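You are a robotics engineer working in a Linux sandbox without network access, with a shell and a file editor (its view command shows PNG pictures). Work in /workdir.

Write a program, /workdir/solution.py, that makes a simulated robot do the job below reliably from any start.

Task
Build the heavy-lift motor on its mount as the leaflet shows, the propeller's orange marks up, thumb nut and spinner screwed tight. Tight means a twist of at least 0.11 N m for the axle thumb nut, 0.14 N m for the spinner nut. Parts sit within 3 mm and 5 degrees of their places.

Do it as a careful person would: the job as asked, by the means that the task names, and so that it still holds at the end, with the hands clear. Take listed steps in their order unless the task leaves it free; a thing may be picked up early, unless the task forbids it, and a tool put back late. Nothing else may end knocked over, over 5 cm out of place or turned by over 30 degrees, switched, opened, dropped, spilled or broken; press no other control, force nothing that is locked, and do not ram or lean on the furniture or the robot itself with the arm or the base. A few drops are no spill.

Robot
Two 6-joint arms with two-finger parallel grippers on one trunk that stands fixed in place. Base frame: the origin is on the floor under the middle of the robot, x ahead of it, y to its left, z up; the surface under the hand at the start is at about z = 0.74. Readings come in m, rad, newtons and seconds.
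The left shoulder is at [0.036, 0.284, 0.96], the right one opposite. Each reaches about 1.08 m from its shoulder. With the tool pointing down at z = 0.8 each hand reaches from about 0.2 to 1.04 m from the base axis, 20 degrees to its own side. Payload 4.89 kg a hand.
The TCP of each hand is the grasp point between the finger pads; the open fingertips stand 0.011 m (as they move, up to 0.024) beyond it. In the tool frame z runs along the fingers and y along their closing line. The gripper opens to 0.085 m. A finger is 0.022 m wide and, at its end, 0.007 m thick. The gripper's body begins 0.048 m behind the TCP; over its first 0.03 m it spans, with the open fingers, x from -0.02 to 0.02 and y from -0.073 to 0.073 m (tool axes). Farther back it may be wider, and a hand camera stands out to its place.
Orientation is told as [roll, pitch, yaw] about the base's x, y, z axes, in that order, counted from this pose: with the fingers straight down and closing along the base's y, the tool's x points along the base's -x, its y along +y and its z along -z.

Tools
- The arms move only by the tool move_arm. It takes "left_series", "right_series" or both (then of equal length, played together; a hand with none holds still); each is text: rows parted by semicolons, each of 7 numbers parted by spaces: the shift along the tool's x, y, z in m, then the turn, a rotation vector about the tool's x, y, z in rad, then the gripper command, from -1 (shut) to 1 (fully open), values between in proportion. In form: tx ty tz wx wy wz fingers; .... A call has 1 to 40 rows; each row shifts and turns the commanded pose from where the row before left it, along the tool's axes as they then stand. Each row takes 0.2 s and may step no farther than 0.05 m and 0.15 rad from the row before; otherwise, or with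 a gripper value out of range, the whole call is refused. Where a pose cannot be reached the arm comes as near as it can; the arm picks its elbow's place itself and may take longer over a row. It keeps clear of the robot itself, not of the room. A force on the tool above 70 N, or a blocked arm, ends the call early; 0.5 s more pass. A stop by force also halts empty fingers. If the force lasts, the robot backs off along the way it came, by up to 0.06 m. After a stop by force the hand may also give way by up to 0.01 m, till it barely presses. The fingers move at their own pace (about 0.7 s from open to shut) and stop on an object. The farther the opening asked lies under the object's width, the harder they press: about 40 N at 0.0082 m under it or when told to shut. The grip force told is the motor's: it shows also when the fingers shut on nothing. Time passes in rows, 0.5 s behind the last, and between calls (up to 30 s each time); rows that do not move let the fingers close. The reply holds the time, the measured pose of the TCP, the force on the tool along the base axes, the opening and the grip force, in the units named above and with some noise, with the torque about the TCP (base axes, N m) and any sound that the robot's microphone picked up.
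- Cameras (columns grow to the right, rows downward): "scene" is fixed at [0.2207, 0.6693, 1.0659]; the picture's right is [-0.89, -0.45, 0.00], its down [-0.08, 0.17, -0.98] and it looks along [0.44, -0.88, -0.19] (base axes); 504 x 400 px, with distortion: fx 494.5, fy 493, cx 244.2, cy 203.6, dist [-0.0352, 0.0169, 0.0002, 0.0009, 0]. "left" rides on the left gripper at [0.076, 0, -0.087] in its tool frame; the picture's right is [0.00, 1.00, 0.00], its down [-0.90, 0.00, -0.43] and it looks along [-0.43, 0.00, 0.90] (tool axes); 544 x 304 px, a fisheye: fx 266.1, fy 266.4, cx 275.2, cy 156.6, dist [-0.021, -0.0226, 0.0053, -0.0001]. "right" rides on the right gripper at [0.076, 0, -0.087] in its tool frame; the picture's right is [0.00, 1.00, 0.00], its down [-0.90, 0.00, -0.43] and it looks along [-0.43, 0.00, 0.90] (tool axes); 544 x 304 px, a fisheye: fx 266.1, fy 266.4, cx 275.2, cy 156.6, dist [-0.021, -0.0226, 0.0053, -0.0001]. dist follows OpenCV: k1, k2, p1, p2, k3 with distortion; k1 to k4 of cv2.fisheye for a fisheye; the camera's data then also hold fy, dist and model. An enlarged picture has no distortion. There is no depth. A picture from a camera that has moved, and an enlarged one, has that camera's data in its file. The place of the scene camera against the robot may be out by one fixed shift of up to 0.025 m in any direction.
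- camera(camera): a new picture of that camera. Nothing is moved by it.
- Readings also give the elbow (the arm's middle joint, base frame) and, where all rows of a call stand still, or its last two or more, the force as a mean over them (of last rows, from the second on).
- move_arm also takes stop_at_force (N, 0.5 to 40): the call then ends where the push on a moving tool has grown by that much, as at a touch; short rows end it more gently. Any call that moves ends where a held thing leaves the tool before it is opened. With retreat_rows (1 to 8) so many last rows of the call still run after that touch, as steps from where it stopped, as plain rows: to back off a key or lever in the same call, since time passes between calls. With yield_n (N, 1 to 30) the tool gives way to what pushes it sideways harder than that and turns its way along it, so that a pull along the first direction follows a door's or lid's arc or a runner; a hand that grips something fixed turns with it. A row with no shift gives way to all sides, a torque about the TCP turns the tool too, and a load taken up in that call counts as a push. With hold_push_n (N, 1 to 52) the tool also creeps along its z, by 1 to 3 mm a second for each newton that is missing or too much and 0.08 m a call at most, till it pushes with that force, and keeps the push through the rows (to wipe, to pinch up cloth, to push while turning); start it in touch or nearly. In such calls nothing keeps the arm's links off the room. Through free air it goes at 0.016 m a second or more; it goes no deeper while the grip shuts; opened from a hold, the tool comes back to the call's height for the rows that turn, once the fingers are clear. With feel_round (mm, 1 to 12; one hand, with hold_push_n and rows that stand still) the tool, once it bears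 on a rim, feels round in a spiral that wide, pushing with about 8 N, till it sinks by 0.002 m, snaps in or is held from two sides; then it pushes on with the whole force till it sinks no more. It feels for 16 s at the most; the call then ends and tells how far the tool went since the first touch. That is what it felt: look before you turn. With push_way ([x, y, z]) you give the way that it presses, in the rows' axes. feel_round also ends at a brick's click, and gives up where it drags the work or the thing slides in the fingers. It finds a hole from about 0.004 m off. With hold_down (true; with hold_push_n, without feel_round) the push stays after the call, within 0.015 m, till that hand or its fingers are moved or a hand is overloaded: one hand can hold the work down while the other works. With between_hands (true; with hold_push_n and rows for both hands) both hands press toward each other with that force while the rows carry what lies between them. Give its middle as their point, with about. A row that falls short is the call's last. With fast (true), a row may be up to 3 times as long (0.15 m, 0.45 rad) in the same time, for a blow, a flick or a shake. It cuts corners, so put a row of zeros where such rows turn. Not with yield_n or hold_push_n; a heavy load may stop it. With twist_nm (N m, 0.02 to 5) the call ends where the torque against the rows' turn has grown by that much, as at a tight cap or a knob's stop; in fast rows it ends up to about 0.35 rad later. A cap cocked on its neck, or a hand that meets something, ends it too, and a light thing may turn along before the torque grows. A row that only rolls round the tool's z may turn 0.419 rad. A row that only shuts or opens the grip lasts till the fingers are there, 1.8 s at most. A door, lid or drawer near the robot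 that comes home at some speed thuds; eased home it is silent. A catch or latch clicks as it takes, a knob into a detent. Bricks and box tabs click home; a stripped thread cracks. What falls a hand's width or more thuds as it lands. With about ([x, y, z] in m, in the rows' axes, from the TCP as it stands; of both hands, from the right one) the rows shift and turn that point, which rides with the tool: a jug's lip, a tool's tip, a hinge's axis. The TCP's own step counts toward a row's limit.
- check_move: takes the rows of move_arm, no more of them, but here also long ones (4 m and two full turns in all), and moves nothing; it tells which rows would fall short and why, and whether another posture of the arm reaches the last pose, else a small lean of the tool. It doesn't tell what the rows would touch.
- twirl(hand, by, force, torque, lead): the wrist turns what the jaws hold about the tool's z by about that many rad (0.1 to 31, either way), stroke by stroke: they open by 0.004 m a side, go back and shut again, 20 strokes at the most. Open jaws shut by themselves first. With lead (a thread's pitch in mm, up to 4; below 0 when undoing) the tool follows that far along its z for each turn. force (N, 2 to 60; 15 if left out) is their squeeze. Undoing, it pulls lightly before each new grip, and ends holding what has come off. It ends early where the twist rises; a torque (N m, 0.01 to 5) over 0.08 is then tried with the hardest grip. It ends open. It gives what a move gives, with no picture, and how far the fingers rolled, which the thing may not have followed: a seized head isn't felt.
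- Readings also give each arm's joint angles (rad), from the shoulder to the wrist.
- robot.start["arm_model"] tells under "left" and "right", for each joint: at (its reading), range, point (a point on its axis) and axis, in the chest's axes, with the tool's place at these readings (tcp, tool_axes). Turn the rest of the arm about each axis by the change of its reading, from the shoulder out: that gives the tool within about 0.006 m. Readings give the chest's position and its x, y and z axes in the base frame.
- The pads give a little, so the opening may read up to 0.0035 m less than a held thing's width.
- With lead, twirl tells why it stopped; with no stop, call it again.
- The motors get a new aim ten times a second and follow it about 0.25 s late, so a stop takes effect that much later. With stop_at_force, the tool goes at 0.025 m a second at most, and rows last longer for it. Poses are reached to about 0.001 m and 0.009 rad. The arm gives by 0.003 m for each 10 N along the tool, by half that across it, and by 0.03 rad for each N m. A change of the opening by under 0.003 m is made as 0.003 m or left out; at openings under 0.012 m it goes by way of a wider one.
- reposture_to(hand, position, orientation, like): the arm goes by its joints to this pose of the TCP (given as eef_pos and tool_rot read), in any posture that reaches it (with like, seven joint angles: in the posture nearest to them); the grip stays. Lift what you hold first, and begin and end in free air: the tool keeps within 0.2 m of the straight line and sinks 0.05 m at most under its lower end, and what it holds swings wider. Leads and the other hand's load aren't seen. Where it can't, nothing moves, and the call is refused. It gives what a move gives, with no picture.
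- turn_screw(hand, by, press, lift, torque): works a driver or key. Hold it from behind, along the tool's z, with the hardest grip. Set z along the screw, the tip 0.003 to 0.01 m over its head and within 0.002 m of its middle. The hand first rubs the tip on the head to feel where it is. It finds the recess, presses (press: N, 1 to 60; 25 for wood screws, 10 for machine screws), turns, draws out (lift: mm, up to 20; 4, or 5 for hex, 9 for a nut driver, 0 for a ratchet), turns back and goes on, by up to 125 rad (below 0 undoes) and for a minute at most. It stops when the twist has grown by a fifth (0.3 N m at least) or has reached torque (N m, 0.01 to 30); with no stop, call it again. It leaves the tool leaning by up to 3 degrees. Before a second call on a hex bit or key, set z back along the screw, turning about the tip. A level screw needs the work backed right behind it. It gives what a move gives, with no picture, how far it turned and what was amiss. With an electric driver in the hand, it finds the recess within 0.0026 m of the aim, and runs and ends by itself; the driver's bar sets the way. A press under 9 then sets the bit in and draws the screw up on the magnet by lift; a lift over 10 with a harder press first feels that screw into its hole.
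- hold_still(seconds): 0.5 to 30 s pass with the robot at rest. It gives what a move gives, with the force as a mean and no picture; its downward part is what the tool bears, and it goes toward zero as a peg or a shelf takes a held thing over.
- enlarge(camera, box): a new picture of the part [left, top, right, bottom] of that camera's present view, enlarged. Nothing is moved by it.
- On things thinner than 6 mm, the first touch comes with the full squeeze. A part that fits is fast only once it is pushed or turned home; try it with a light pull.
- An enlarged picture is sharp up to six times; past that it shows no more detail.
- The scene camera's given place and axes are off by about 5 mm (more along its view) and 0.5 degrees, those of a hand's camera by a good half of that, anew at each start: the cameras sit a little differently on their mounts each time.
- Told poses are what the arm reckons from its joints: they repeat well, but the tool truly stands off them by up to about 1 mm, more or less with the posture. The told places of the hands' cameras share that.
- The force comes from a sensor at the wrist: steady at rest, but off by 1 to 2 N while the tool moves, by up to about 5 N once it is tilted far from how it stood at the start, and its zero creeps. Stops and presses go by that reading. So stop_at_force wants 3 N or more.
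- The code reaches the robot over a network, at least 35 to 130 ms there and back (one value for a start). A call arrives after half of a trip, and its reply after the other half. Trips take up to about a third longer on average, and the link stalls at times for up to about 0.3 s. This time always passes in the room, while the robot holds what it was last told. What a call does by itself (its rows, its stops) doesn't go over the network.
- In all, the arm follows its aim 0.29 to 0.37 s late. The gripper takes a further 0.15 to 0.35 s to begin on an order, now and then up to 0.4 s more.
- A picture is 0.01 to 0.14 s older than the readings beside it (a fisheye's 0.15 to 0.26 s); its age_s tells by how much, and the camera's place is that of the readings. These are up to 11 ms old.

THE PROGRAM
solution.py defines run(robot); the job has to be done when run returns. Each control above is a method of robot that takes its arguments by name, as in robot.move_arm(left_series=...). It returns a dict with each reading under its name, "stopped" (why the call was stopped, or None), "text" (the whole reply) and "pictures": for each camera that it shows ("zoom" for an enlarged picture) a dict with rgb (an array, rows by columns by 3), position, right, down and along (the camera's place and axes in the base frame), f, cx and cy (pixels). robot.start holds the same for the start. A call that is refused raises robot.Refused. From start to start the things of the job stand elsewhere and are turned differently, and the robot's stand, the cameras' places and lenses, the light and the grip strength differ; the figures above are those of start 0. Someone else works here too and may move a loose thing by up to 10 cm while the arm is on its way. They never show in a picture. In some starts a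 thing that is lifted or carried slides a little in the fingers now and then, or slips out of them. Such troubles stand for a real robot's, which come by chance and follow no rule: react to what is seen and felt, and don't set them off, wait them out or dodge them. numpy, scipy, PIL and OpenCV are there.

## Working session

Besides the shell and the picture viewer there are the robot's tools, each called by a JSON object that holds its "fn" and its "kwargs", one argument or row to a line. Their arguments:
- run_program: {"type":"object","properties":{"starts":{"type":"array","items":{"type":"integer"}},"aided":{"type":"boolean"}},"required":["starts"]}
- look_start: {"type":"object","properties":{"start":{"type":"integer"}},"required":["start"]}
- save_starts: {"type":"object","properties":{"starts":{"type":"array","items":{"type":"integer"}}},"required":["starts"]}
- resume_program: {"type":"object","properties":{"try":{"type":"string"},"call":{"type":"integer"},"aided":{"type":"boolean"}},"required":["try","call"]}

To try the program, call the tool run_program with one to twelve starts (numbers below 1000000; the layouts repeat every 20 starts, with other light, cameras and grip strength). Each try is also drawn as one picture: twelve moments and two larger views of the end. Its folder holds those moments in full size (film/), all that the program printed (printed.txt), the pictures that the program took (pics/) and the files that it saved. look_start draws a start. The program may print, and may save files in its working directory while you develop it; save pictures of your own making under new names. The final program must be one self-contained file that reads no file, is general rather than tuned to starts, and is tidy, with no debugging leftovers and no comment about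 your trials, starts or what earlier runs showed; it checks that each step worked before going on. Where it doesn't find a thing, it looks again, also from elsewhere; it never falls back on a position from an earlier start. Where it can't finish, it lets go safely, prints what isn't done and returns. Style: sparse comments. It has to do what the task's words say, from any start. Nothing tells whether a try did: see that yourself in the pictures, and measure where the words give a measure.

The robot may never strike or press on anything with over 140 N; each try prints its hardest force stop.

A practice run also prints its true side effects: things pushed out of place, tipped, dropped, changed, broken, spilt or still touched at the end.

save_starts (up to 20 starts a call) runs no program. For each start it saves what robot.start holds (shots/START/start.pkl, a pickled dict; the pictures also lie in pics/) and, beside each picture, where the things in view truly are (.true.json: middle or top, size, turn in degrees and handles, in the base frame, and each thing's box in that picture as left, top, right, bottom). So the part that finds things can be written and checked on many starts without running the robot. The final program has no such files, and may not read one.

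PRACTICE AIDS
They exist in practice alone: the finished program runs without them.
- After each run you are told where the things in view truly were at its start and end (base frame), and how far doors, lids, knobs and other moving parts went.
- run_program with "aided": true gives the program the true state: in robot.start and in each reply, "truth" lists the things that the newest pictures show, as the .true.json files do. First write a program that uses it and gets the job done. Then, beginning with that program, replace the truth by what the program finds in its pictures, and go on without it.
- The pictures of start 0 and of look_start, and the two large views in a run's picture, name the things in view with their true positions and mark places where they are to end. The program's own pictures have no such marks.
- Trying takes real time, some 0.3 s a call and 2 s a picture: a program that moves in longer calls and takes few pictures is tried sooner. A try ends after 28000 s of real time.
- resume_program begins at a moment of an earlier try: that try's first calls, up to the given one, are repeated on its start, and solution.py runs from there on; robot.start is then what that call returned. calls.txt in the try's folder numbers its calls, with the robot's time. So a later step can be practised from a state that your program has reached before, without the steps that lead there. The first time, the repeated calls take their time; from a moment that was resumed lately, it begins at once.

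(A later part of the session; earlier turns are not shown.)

View /workdir/dev/m_scene.png

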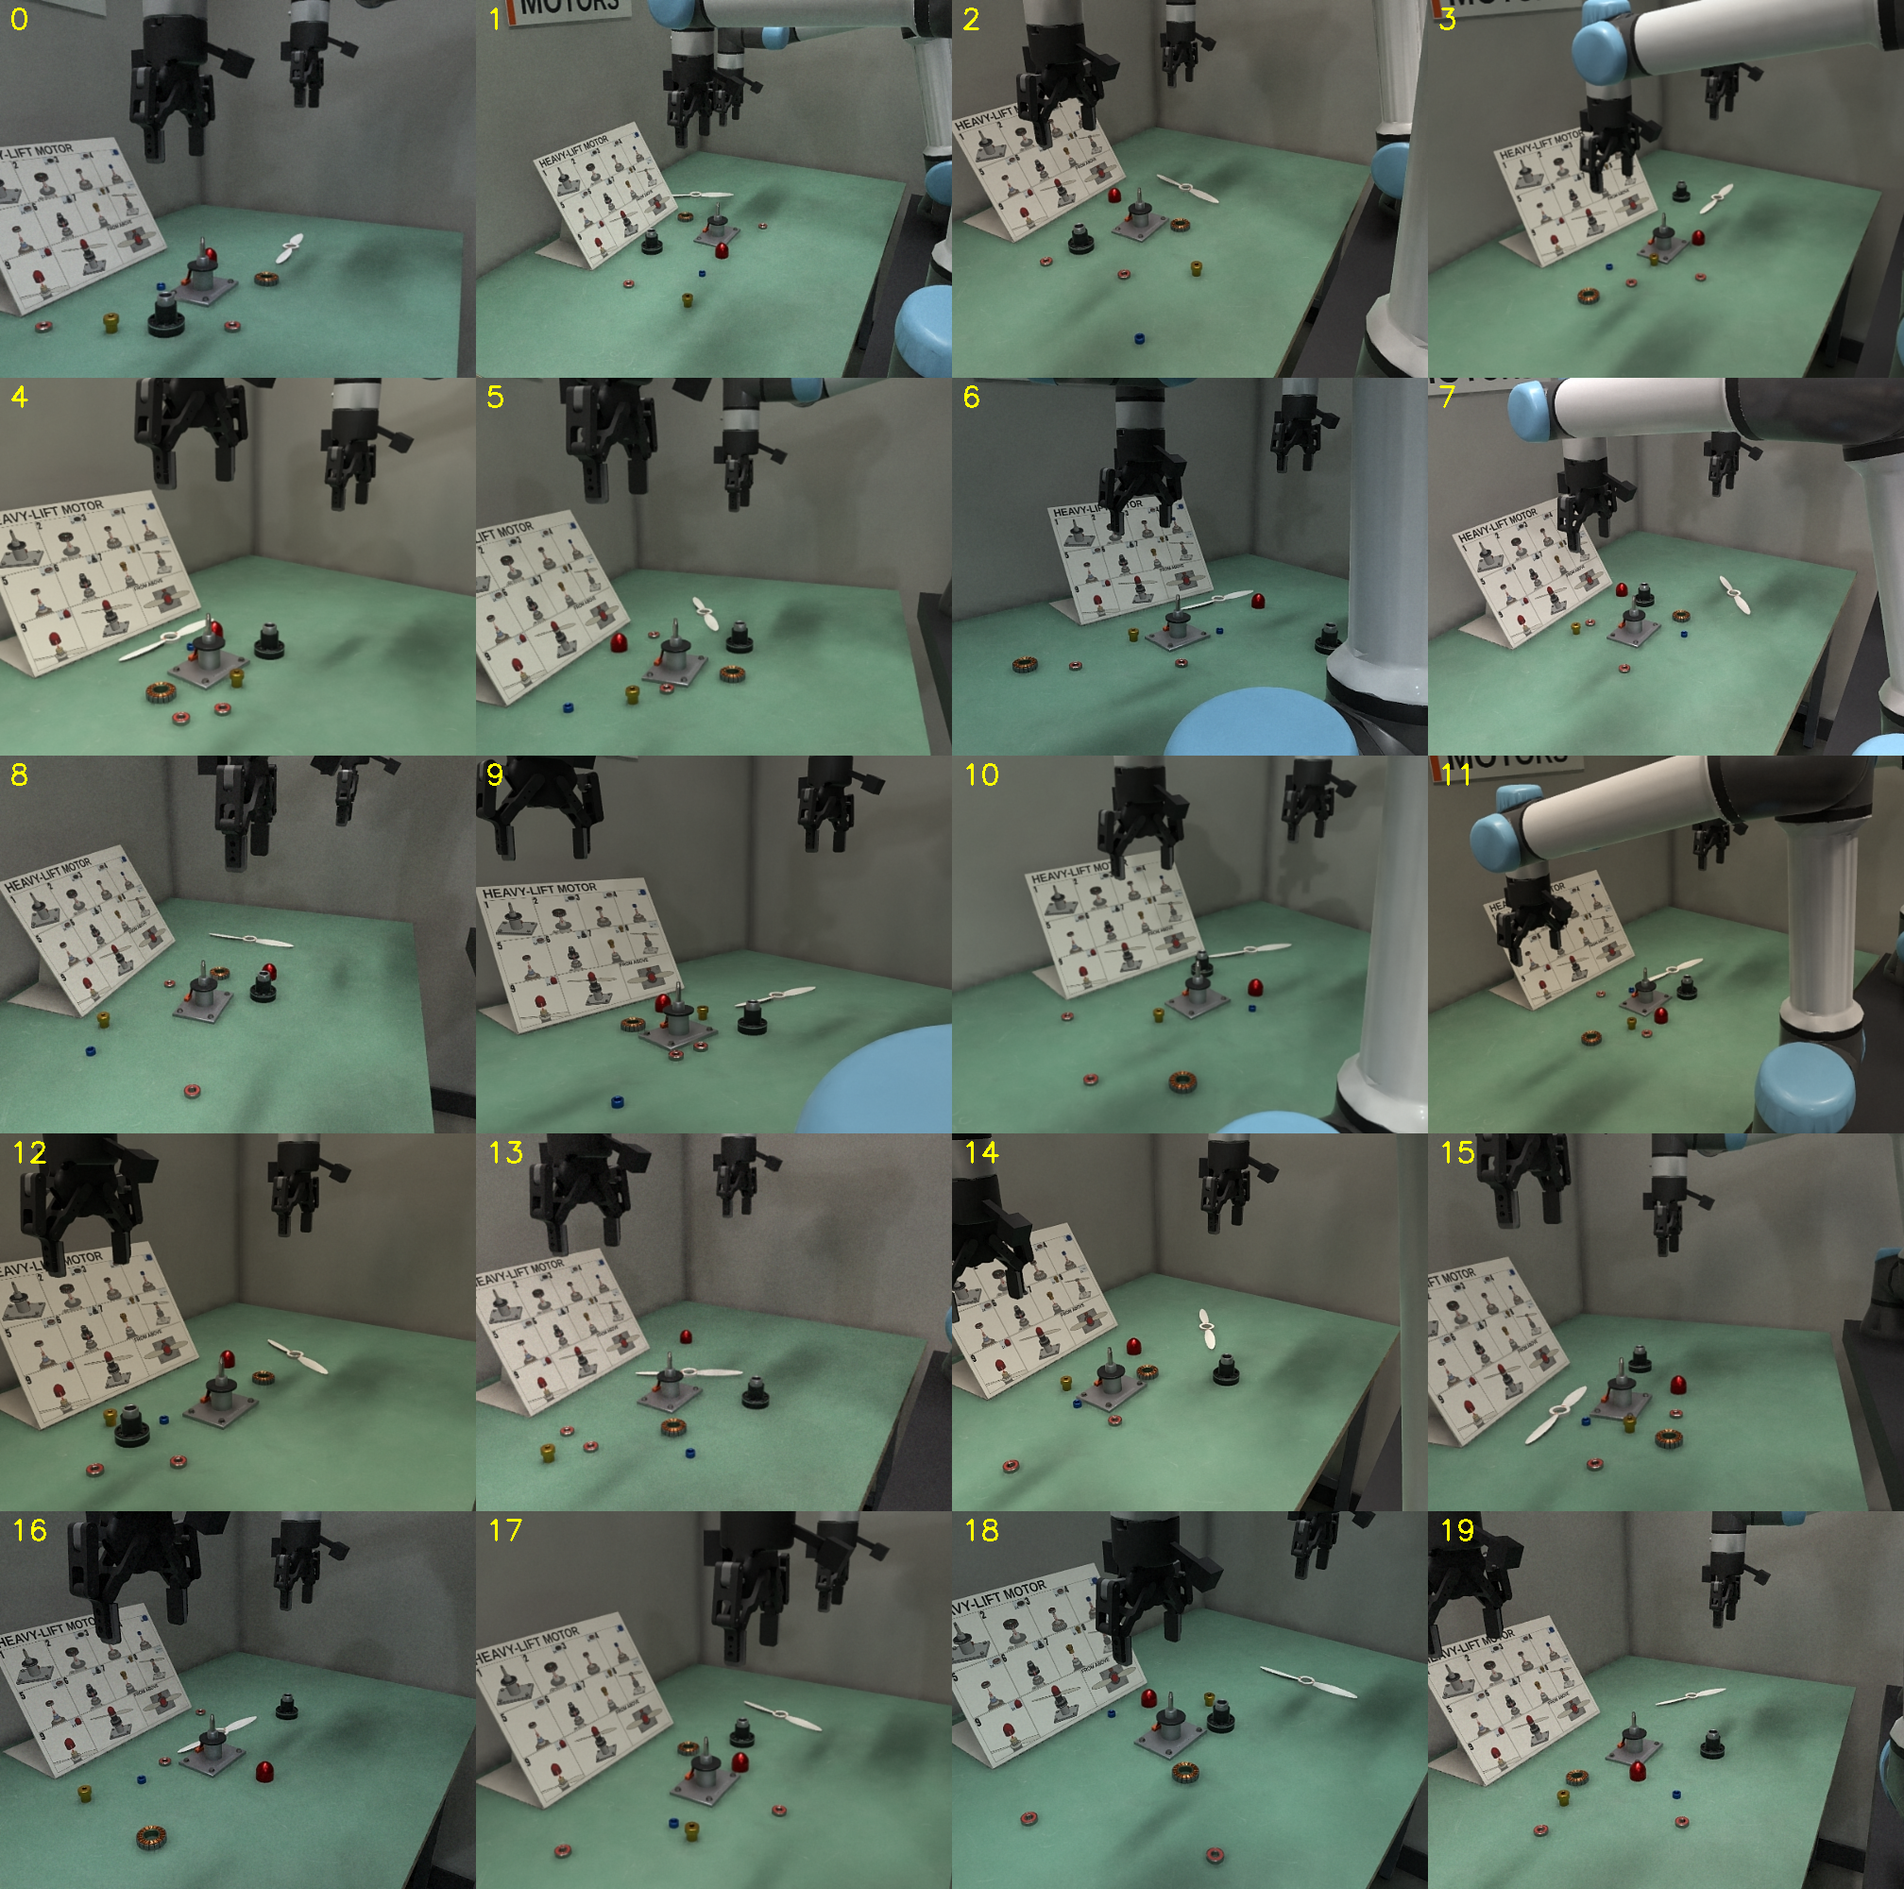

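View /workdir/dev/m_right.png

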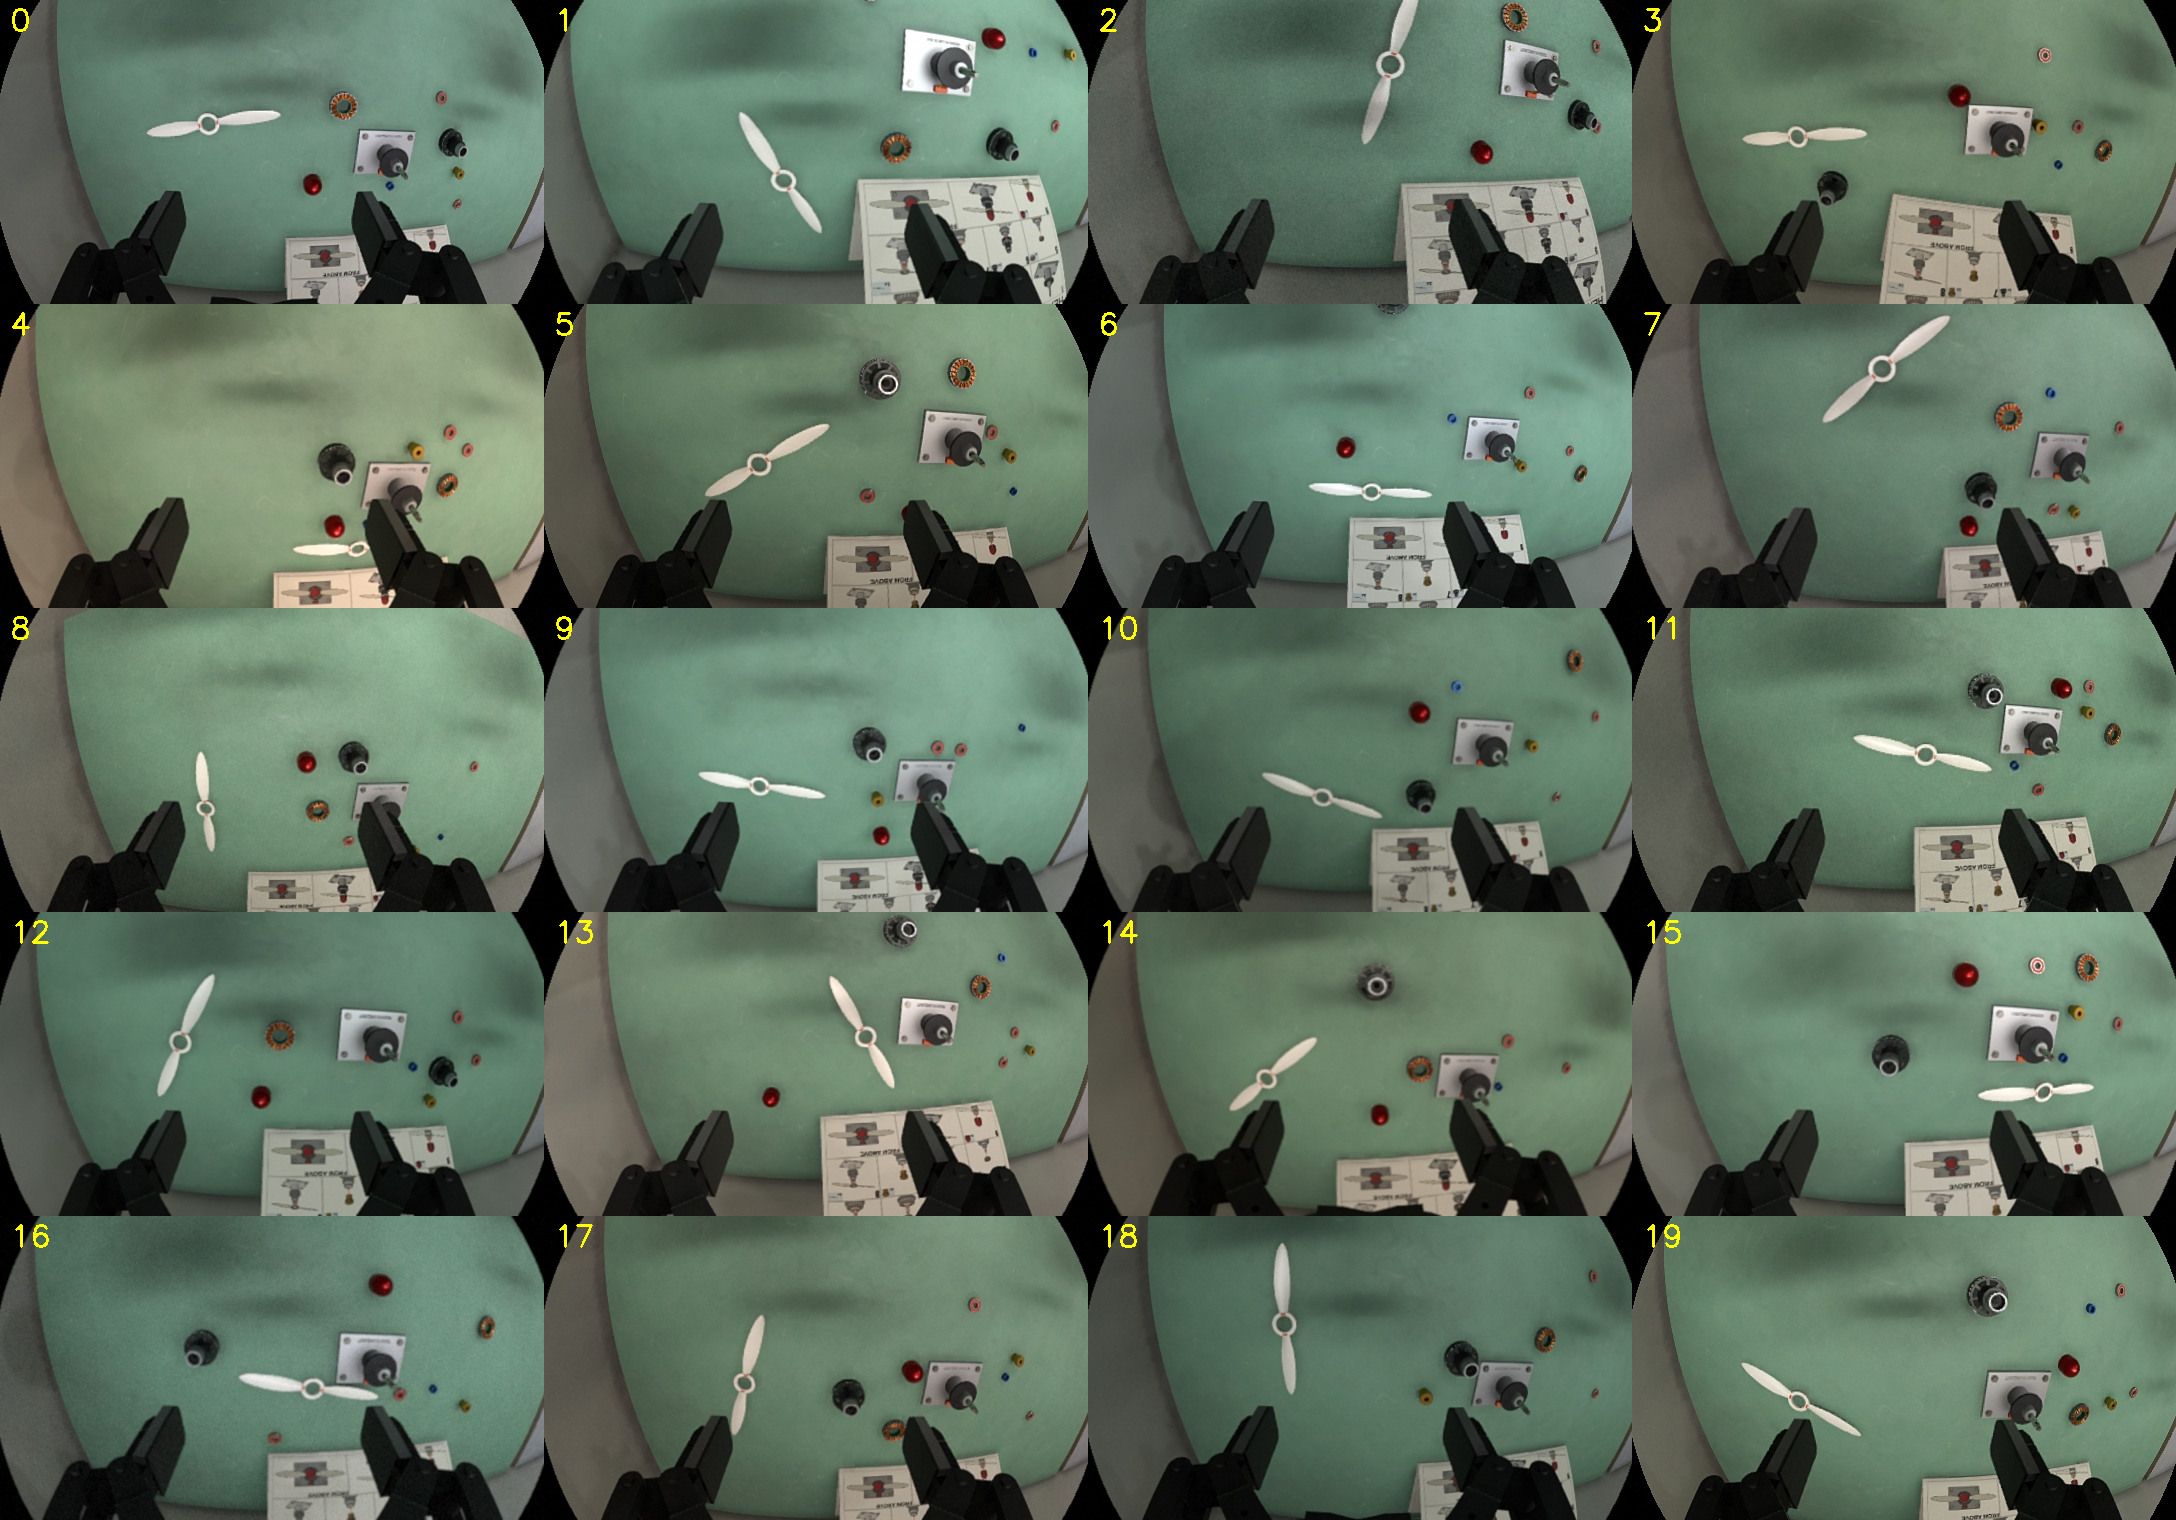

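```bash
cd /workdir; cat > dev/base.py <<'E'
import numpy as np, cv2, pickle
from scipy.spatial.transform import Rotation as Rot
R0=np.diag([-1.,1.,-1.])
def rmat(rpy): return Rot.from_euler('xyz',rpy).as_matrix()@R0
class Arm:
    def __init__(s,robot,side):
        s.r=robot;s.side=side;s.last=robot.start
        s.p=np.array(robot.start[side+'_eef_pos']);s.R=rmat(robot.start[side+'_tool_rot']);s.g=1.0
    def sync(s):
        s.p=np.array(s.last[s.side+'_eef_pos']);s.R=rmat(s.last[s.side+'_tool_rot'])
    def rows(s,p,R,g,step=0.04,ang=0.14):
        rv=Rot.from_matrix(s.R.T@R).as_rotvec();d=np.array(p)-s.p
        n=int(max(1,np.ceil(np.linalg.norm(d)/step),np.ceil(np.linalg.norm(rv)/ang)))
        out=[];Rc=s.R
        for i in range(n):
            out.append([*(Rc.T@d/n),*(rv/n),g]);Rc=Rc@Rot.from_rotvec(rv/n).as_matrix()
        s.p=np.array(p,float);s.R=R;s.g=g
        return out
    def send(s,rows,**k):
        t='; '.join(' '.join('%.6f'%v for v in r) for r in rows)
        s.last=s.r.move_arm(**{s.side+'_series':t},**k)
        return s.last
    def go(s,p,rpy=None,g=None,step=0.04,still=1,**k):
        R=s.R if rpy is None else rmat(rpy)
        g=s.g if g is None else g
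        rows=s.rows(p,R,g,step)+[[0,0,0,0,0,0,g]]*still
        while rows:
            r=s.send(rows[:40],**k);rows=rows[40:]
            if r['stopped']: print('STOP',r['stopped']);s.sync();break
        return r
def save(name,pic):
    cv2.imwrite(name+'.png',pic['rgb'][...,::-1]);pickle.dump(pic,open(name+'.pkl','wb'))
E
cat dev/base.py > solution.py; cat >> solution.py <<'E'
def run(robot):
    print([k for k in dir(robot) if not k.startswith('_')])
    L=Arm(robot,'left');R=Arm(robot,'right')
    print(robot.start.get('truth'))
    L.go([0.5,0.45,1.1])
    r=R.go([0.68,-0.035,1.02],[0,-0.85,0])
    print(r['text']);print(r.keys(),r['pictures'].keys())
    p=robot.camera(camera='right');print(p['text'],p.keys())
    save('leaf',p['pictures']['right'])
    for i,(y,z) in enumerate([(0.07,1.0),(-0.14,1.0),(0.07,0.9),(-0.14,0.9)]):
        R.go([0.74,y,z],[0,-0.85,0])
        p=robot.enlarge(camera='right',box=[140,10,410,200]);print(p['text'])
        print({k:v for k,v in p['pictures']['zoom'].items() if k!='rgb'},p['pictures']['zoom']['rgb'].shape)
        save('leaf%d'%i,p['pictures']['zoom'])
    R.go([0.68,-0.035,1.02],[0,-0.85,0])
E
```

```text
(no output)
```

{"fn": "run_program", "kwargs": {
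  "starts": [1],
  "aided": true
}}

```text
start 1: the program ran to its end; ended at 15 s after 12 calls; force stops 0; side effects: none; picture: runs/003_start1/film.png
truly, at the start (base frame, m): wound stator middle [0.759, -0.188, 0.747], turned -93.0 degrees; ball bearing middle [0.704, 0.187, 0.744], turned -12.0 degrees; bearing spacer middle [0.571, 0.07, 0.745], turned -161.0 degrees; ball bearing middle [0.532, -0.24, 0.744], turned 170.0 degrees; rotor bell middle [0.748, 0.016, 0.769], turned 73.0 degrees; two-blade propeller middle [0.816, -0.363, 0.744], turned -150.0 degrees; axle thumb nut middle [0.544, 0.194, 0.753], turned 165.0 degrees; spinner nut middle [0.569, -0.037, 0.758], turned -47.0 degrees; leaflet middle [0.913, -0.035, 0.873], turned -90.0 degrees
truly, at the end (base frame, m): wound stator middle [0.759, -0.188, 0.747], turned -93.0 degrees; ball bearing middle [0.704, 0.187, 0.744], turned -12.0 degrees; bearing spacer middle [0.571, 0.07, 0.745], turned -161.0 degrees; ball bearing middle [0.532, -0.24, 0.744], turned 170.0 degrees; rotor bell middle [0.748, 0.016, 0.769], turned 73.0 degrees; two-blade propeller middle [0.816, -0.363, 0.744], turned -150.0 degrees; axle thumb nut middle [0.544, 0.194, 0.753], turned 165.0 degrees; spinner nut middle [0.569, -0.037, 0.758], turned -47.0 degrees; leaflet middle [0.913, -0.035, 0.873], turned -90.0 degrees
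ft_eef_pos: [0.4999, 0.4497, 1.1011]
left_tool_rot: [0.0, 0.0, 0.002]
left_force: [0.8, -1.1, -0.4]
left_torque: [0.15, 0.11, 0.02]
left_finger_gap: 0.0851
left_grip_force: 0.0
left_joint angles: [-0.377, -0.166, 0.0, 1.829, 1.663, 1.569, -0.375]
left_elbow: [-0.003, 0.3881, 1.3791]
right_eef_pos: [0.6793, -0.0355, 1.0201]
right_tool_rot: [0.002, -0.844, -0.002]
right_force: [-0.8, 3.2, -1.1]
right_torque: [-0.36, -0.18, -0.31]
right_finger_gap: 0.0851
right_grip_force: 0.0
right_joint angles: [0.489, 0.442, 0.0, 1.768, 2.993, 1.927, 0.339]
right_elbow: [0.217, -0.329, 1.344]
right joints allow a turn about the tool's z of: [2.618, -3.316]
chest position: [0.0, -0.0, 0.9601]
chest axes: [[1.0, 0.0001, 0.0], [-0.0001, 1.0, 0.0001], [0.0, -0.0001, 1.0]]
dict_keys(['stopped', 'text', 'time', 'left_eef_pos', 'left_tool_rot', 'left_force', 'left_torque', 'left_finger_gap', 'left_grip_force', 'left_joint angles', 'left_elbow', 'right_eef_pos', 'right_tool_rot', 'right_force', 'right_torque', 'right_finger_gap', 'right_grip_force', 'right_joint angles', 'right_elbow', "right joints allow a turn about the tool's z of", 'chest position', 'chest axes', 'truth', 'pictures']) dict_keys([])
taken dict_keys(['stopped', 'text', 'taken', 'truth', 'pictures'])
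1.58 times; it has an f, cx and cy of its own
{'position': array([0.6248, 0.07  , 1.0001]), 'right': array([5.e-04, 1.e+00, 6.e-04]), 'down': array([ 2.782e-01, -7.000e-04,  9.605e-01]), 'along': array([ 9.605e-01, -2.000e-04, -2.782e-01]), 'f': 420.0, 'cx': 272.3, 'cy': 381.2, 'age_s': 0.184} (544, 544, 3)
1.58 times; it has an f, cx and cy of its own
{'position': array([ 0.6244, -0.1404,  1.0006]), 'right': array([-2.0e-04,  1.0e+00,  1.6e-03]), 'down': array([ 0.2776, -0.0015,  0.9608]), 'along': array([ 9.608e-01,  7.000e-04, -2.776e-01]), 'f': 420.0, 'cx': 272.3, 'cy': 381.2, 'age_s': 0.184} (544, 544, 3)
1.58 times; it has an f, cx and cy of its own
{'position': array([0.6248, 0.0702, 0.9001]), 'right': array([8.e-04, 1.e+00, 5.e-04]), 'down': array([ 2.774e-01, -8.000e-04,  9.608e-01]), 'along': array([ 9.608e-01, -6.000e-04, -2.774e-01]), 'f': 420.0, 'cx': 272.3, 'cy': 381.2, 'age_s': 0.164} (544, 544, 3)
1.58 times; it has an f, cx and cy of its own
{'position': array([ 0.6245, -0.1401,  0.9004]), 'right': array([-3.0e-04,  1.0e+00,  1.4e-03]), 'down': array([ 0.278 , -0.0013,  0.9606]), 'along': array([ 9.606e-01,  6.000e-04, -2.780e-01]), 'f': 420.0, 'cx': 272.3, 'cy': 381.2, 'age_s': 0.178} (544, 544, 3)
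```

```bash
cd /workdir; ls runs/003_start1 runs/003_start1/pics; head -c 2500 runs/003_start1/printed.txt; cat runs/003_start1/calls.txt | cut -c1-200; python3 -c "
import cv2,numpy as np
d='runs/003_start1/'
I=[cv2.imread(d+'leaf%d.png'%i)[::-1,::-1] for i in range(4)]
cv2.imwrite('dev/v.png',np.vstack([np.hstack(I[:2]),np.hstack(I[2:])]))
cv2.imwrite('dev/v2.png',cv2.resize(cv2.imread(d+'leaf.png')[::-1,::-1],None,fx=2,fy=2,interpolation=cv2.INTER_CUBIC))
"
```

```text
runs/003_start1:
calls.txt
film
film.png
leaf.pkl
leaf.png
leaf0.pkl
leaf0.png
leaf1.pkl
leaf1.png
leaf2.pkl
leaf2.png
leaf3.pkl
leaf3.png
pics
printed.txt
solution.py

runs/003_start1/pics:
000_left.json
000_left.png
000_right.json
000_right.png
000_scene.json
000_scene.png
003_right.json
003_right.png
006_zoom.json
006_zoom.png
008_zoom.json
008_zoom.png
010_zoom.json
010_zoom.png
013_zoom.json
013_zoom.png
['Refused', 'start']
[{'name': 'wound stator', 'centre': [0.759, -0.188, 0.747], 'size': [0.048, 0.048, 0.014], 'yaw': -93.0, 'tilt': 0, 'foot_top_z': [0.74, 0.754]}, {'name': 'ball bearing', 'centre': [0.704, 0.187, 0.744], 'size': [0.026, 0.026, 0.008], 'yaw': -12.0, 'tilt': 0, 'foot_top_z': [0.74, 0.748]}, {'name': 'bearing spacer', 'centre': [0.571, 0.07, 0.745], 'size': [0.017, 0.017, 0.01], 'yaw': -161.0, 'tilt': 0, 'foot_top_z': [0.74, 0.75]}, {'name': 'ball bearing', 'centre': [0.532, -0.24, 0.744], 'size': [0.026, 0.026, 0.008], 'yaw': 170.0, 'tilt': 0, 'foot_top_z': [0.74, 0.748]}, {'name': 'rotor bell', 'centre': [0.748, 0.016, 0.769], 'size': [0.057, 0.057, 0.057], 'yaw': 73.0, 'tilt': 0, 'foot_top_z': [0.74, 0.797]}, {'name': 'two-blade propeller', 'centre': [0.816, -0.363, 0.744], 'size': [0.254, 0.04, 0.008], 'yaw': -150.0, 'tilt': 0, 'foot_top_z': [0.74, 0.748]}, {'name': 'axle thumb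 nut', 'centre': [0.544, 0.194, 0.753], 'size': [0.023, 0.023, 0.026], 'yaw': 165.0, 'tilt': 0, 'foot_top_z': [0.74, 0.765]}, {'name': 'spinner nut', 'centre': [0.569, -0.037, 0.758], 'size': [0.035, 0.035, 0.037], 'yaw': -47.0, 'tilt': 0, 'foot_top_z': [0.74, 0.777]}, {'name': 'leaflet', 'centre': [0.913, -0.035, 0.873], 'size': [0.42, 0.193, 0.265], 'yaw': -90.0, 'tilt': 0, 'foot_top_z': [0.74, 1.005]}]
time: 4.5
left_eef_pos: [0.4999, 0.4497, 1.1011]
left_tool_rot: [0.0, 0.0, 0.002]
left_force: [0.8, -1.1, -0.4]
left_torque: [0.15, 0.11, 0.02]
left_finger_gap: 0.0851
left_grip_force: 0.0
left_joint angles: [-0.377, -0.166, 0.0, 1.829, 1.663, 1.569, -0.375]
left_elbow: [-0.003, 0.3881, 1.3791]
right_eef_pos: [0.6793, -0.0355, 1.0201]
right_tool_rot: [0.002, -0.844, -0.002]
right_force: [-0.8, 3.2, -1.1]
right_torque: [-0.36, -0.18, -0.31]
right_finger_gap: 0.0851
right_grip_force: 0.0
right_joint angles: [0.489, 0.442, 0.0, 1.768, 2.993, 1.927, 0.339]
right_elbow: [0.217, -0.329, 1.344]
right joints allow a turn about the tool's z of: [2.618, -3.316]
chest position: [0.0, -0.0, 0.9601]
chest axes: [[1.0, 0.0001, 0.0], [-0.0001, 1.0, 0.0001], [0.0, -0.0001, 1.0]]
dict_keys(['stopped', 'text', 'time', 'left_eef_pos', 'left_tool_rot', 'left_force', 'left_torque', 'left_finger_gap', 'left_grip_force', 'left_joint angles', 'left_elbow', 'right_eef_pos', 'right_tool_rot', 'right_force', 'right_torque', 'right_finger_gap', 'right_grip_force', 'right_joint angles', 'right_elbow', "right joints allow a turn about the tool's z of", 'chest position', 'chest axes', 'truth1 2.3 s move_arm
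2 4.5 s move_arm
3 4.6 s camera
4 6.2 s move_arm
5 6.3 s enlarge
6 8.4 s move_arm
7 8.4 s enlarge
8 10.5 s move_arm
9 10.6 s enlarge
10 12.7 s move_arm
11 12.7 s enlarge
12 14.6 s move_arm
```

View /workdir/dev/v.png

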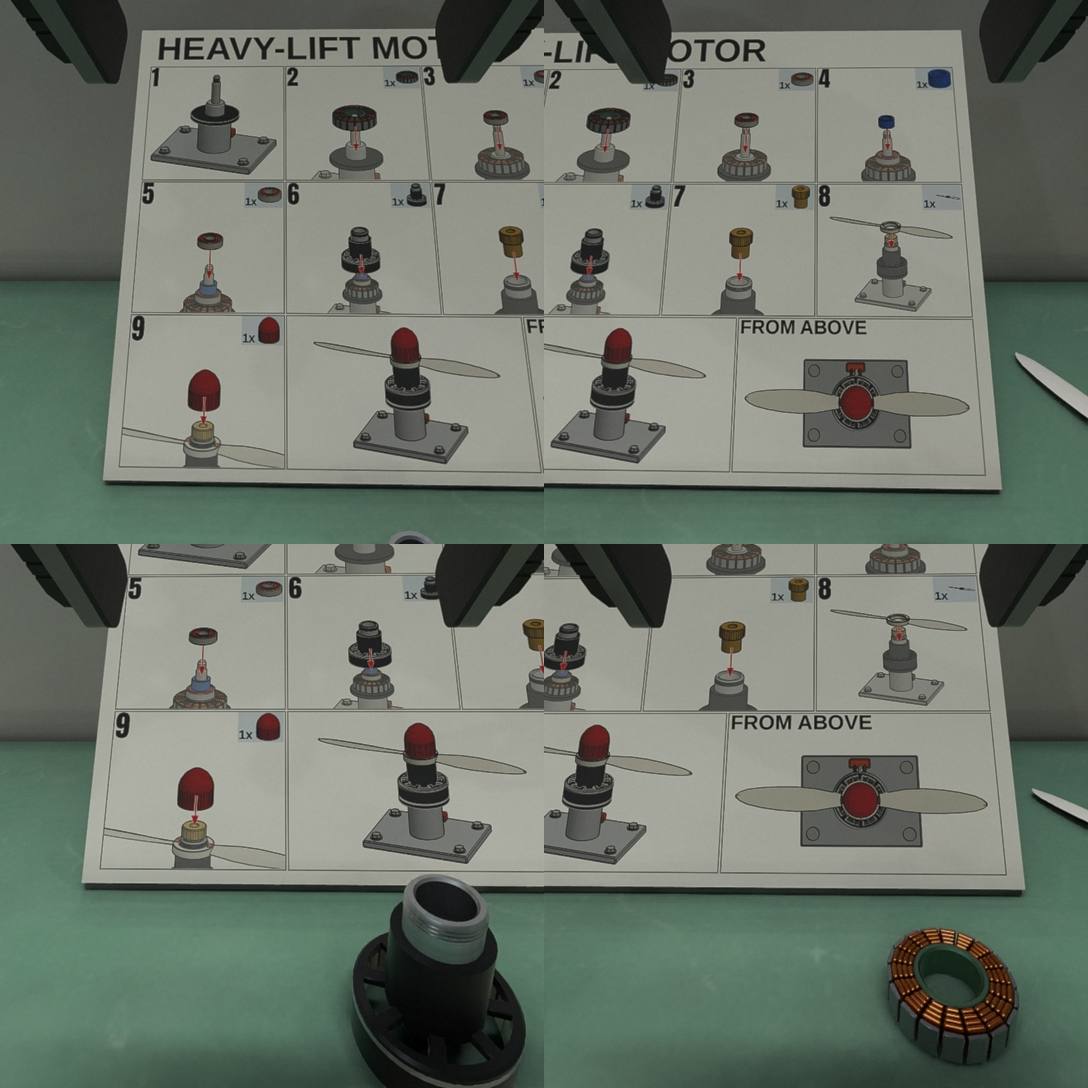

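View /workdir/runs/003_start1/film.png

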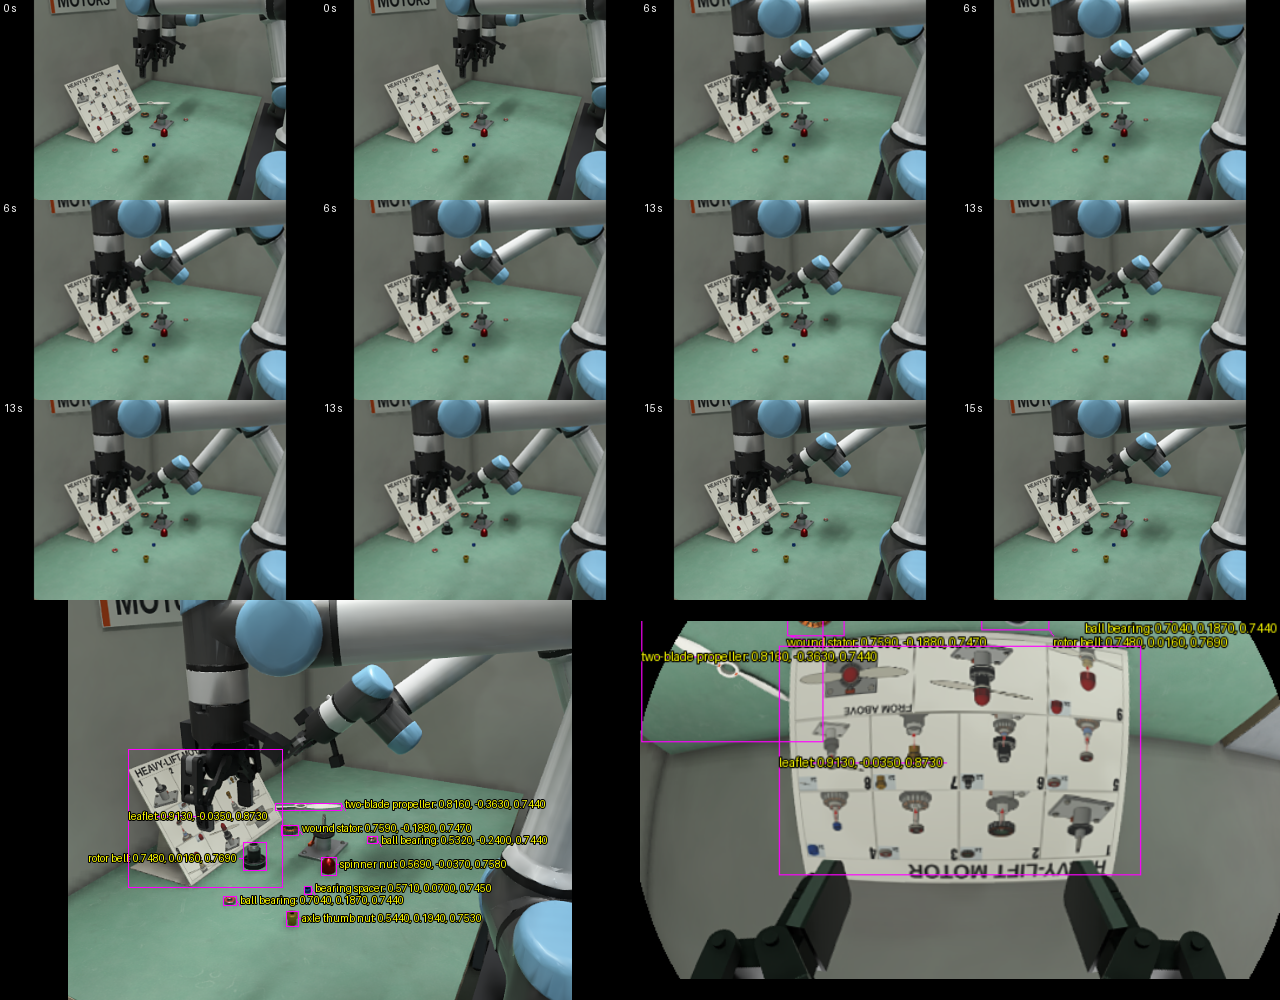

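```bash
cd /workdir; cat >> dev/base.py <<'E'
def project(pic,P):
    d=np.atleast_2d(P)-pic['position']
    x,y,z=d@pic['right'],d@pic['down'],d@pic['along']
    fy=pic.get('fy',pic['f'])
    if pic.get('model')=='fisheye':
        r=np.hypot(x,y);t=np.arctan2(r,z);k=pic['dist']
        s=t*(1+k[0]*t**2+k[1]*t**4+k[2]*t**6+k[3]*t**8)/np.maximum(r,1e-12)
        return np.c_[pic['cx']+pic['f']*x*s,pic['cy']+fy*y*s]
    a,b=x/z,y/z
    if pic.get('model')=='radial':
        k=pic['dist'];r2=a*a+b*b;q=1+k[0]*r2+k[1]*r2**2+k[4]*r2**3
        a,b=a*q+2*k[2]*a*b+k[3]*(r2+2*a*a),b*q+k[2]*(r2+2*b*b)+2*k[3]*a*b
    return np.c_[pic['cx']+pic['f']*a,pic['cy']+fy*b]
def campic(robot,side,last):
    p0=robot.start['pictures'][side]
    Rs=rmat(robot.start[side+'_tool_rot']);ps=np.array(robot.start[side+'_eef_pos'])
    R=rmat(last[side+'_tool_rot']);p=np.array(last[side+'_eef_pos']);M=R@Rs.T
    q=dict(p0);q['position']=p+M@(p0['position']-ps)
    for k in('right','down','along'):q[k]=M@p0[k]
    return q
def zoom(robot,arm,P,rad,name):
    c=campic(robot,arm.side,arm.last);u,v=project(c,P)[0]
    h=c['f']*rad/np.linalg.norm(np.array(P)-c['position'])
    box=[int(max(0,u-h)),int(max(0,v-h)),int(min(544,u+h)),int(min(304,v+h))]
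    p=robot.enlarge(camera=arm.side,box=box);print(name,box,p['text'])
    save(name,p['pictures']['zoom']);return p['pictures']['zoom']
E
cat dev/base.py > solution.py; cat >> solution.py <<'E'
def run(robot):
    L=Arm(robot,'left');R=Arm(robot,'right')
    L.go([0.5,0.45,1.1])
    r=R.go([0.74,-0.035,0.97],[0,-0.75,0],still=4)
    p=robot.camera(camera='right');save('leaf',p['pictures']['right'])
    k=0
    for z,x in [(0.94,0.905),(0.865,0.865),(0.79,0.83)]:
        for y in [0.115,0.015,-0.085,-0.185]:
            zoom(robot,R,[x,y,z],0.05,'panel%d'%k);k+=1
    R.go([0.6,-0.1,1.02],[0,0,0],still=4)
    p=robot.camera(camera='right');save('top',p['pictures']['right'])
E
```

```text
(no output)
```

{"fn": "run_program", "kwargs": {
  "starts": [1],
  "aided": true
}}

```text
start 1: the program ran to its end; ended at 9 s after 17 calls; force stops 0; side effects: none; picture: runs/004_start1/film.png
truly, at the start (base frame, m): wound stator middle [0.759, -0.188, 0.747], turned -93.0 degrees; ball bearing middle [0.704, 0.187, 0.744], turned -12.0 degrees; bearing spacer middle [0.571, 0.07, 0.745], turned -161.0 degrees; ball bearing middle [0.532, -0.24, 0.744], turned 170.0 degrees; rotor bell middle [0.748, 0.016, 0.769], turned 73.0 degrees; two-blade propeller middle [0.816, -0.363, 0.744], turned -150.0 degrees; axle thumb nut middle [0.544, 0.194, 0.753], turned 165.0 degrees; spinner nut middle [0.569, -0.037, 0.758], turned -47.0 degrees; leaflet middle [0.913, -0.035, 0.873], turned -90.0 degrees
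truly, at the end (base frame, m): wound stator middle [0.759, -0.188, 0.747], turned -93.0 degrees; ball bearing middle [0.704, 0.187, 0.744], turned -12.0 degrees; bearing spacer middle [0.571, 0.07, 0.745], turned -161.0 degrees; ball bearing middle [0.532, -0.24, 0.744], turned 170.0 degrees; rotor bell middle [0.748, 0.016, 0.769], turned 73.0 degrees; two-blade propeller middle [0.816, -0.363, 0.744], turned -150.0 degrees; axle thumb nut middle [0.544, 0.194, 0.753], turned 165.0 degrees; spinner nut middle [0.569, -0.037, 0.758], turned -47.0 degrees; leaflet middle [0.913, -0.035, 0.873], turned -90.0 degrees
panel0 [364, 171, 447, 254] 4.33 times; it has an f, cx and cy of its own
panel1 [276, 170, 369, 263] 5.17 times; it has an f, cx and cy of its own
panel2 [182, 171, 275, 263] 5.22 times; it has an f, cx and cy of its own
panel3 [104, 171, 187, 254] 4.34 times; it has an f, cx and cy of its own
panel4 [367, 95, 454, 182] 4.33 times; it has an f, cx and cy of its own
panel5 [276, 87, 374, 186] 5.12 times; it has an f, cx and cy of its own
panel6 [177, 88, 275, 186] 5.14 times; it has an f, cx and cy of its own
panel7 [97, 95, 184, 182] 4.34 times; it has an f, cx and cy of its own
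panel8 [366, 24, 449, 107] 3.86 times; it has an f, cx and cy of its own
panel9 [276, 11, 370, 105] 4.49 times; it has an f, cx and cy of its own
panel10 [181, 11, 274, 105] 4.49 times; it has an f, cx and cy of its own
panel11 [102, 24, 185, 108] 3.88 times; it has an f, cx and cy of its own
```

```bash
cd /workdir; python3 -c "
import cv2,numpy as np
d='runs/004_start1/'
I=[cv2.resize(cv2.imread(d+'panel%d.png'%i)[::-1,::-1],(480,480)) for i in range(12)]
cv2.imwrite('dev/v.png',cv2.convertScaleAbs(np.vstack([np.hstack(I[i*4:i*4+4]) for i in range(3)]),alpha=1.5))
"
```

```text
(no output)
```

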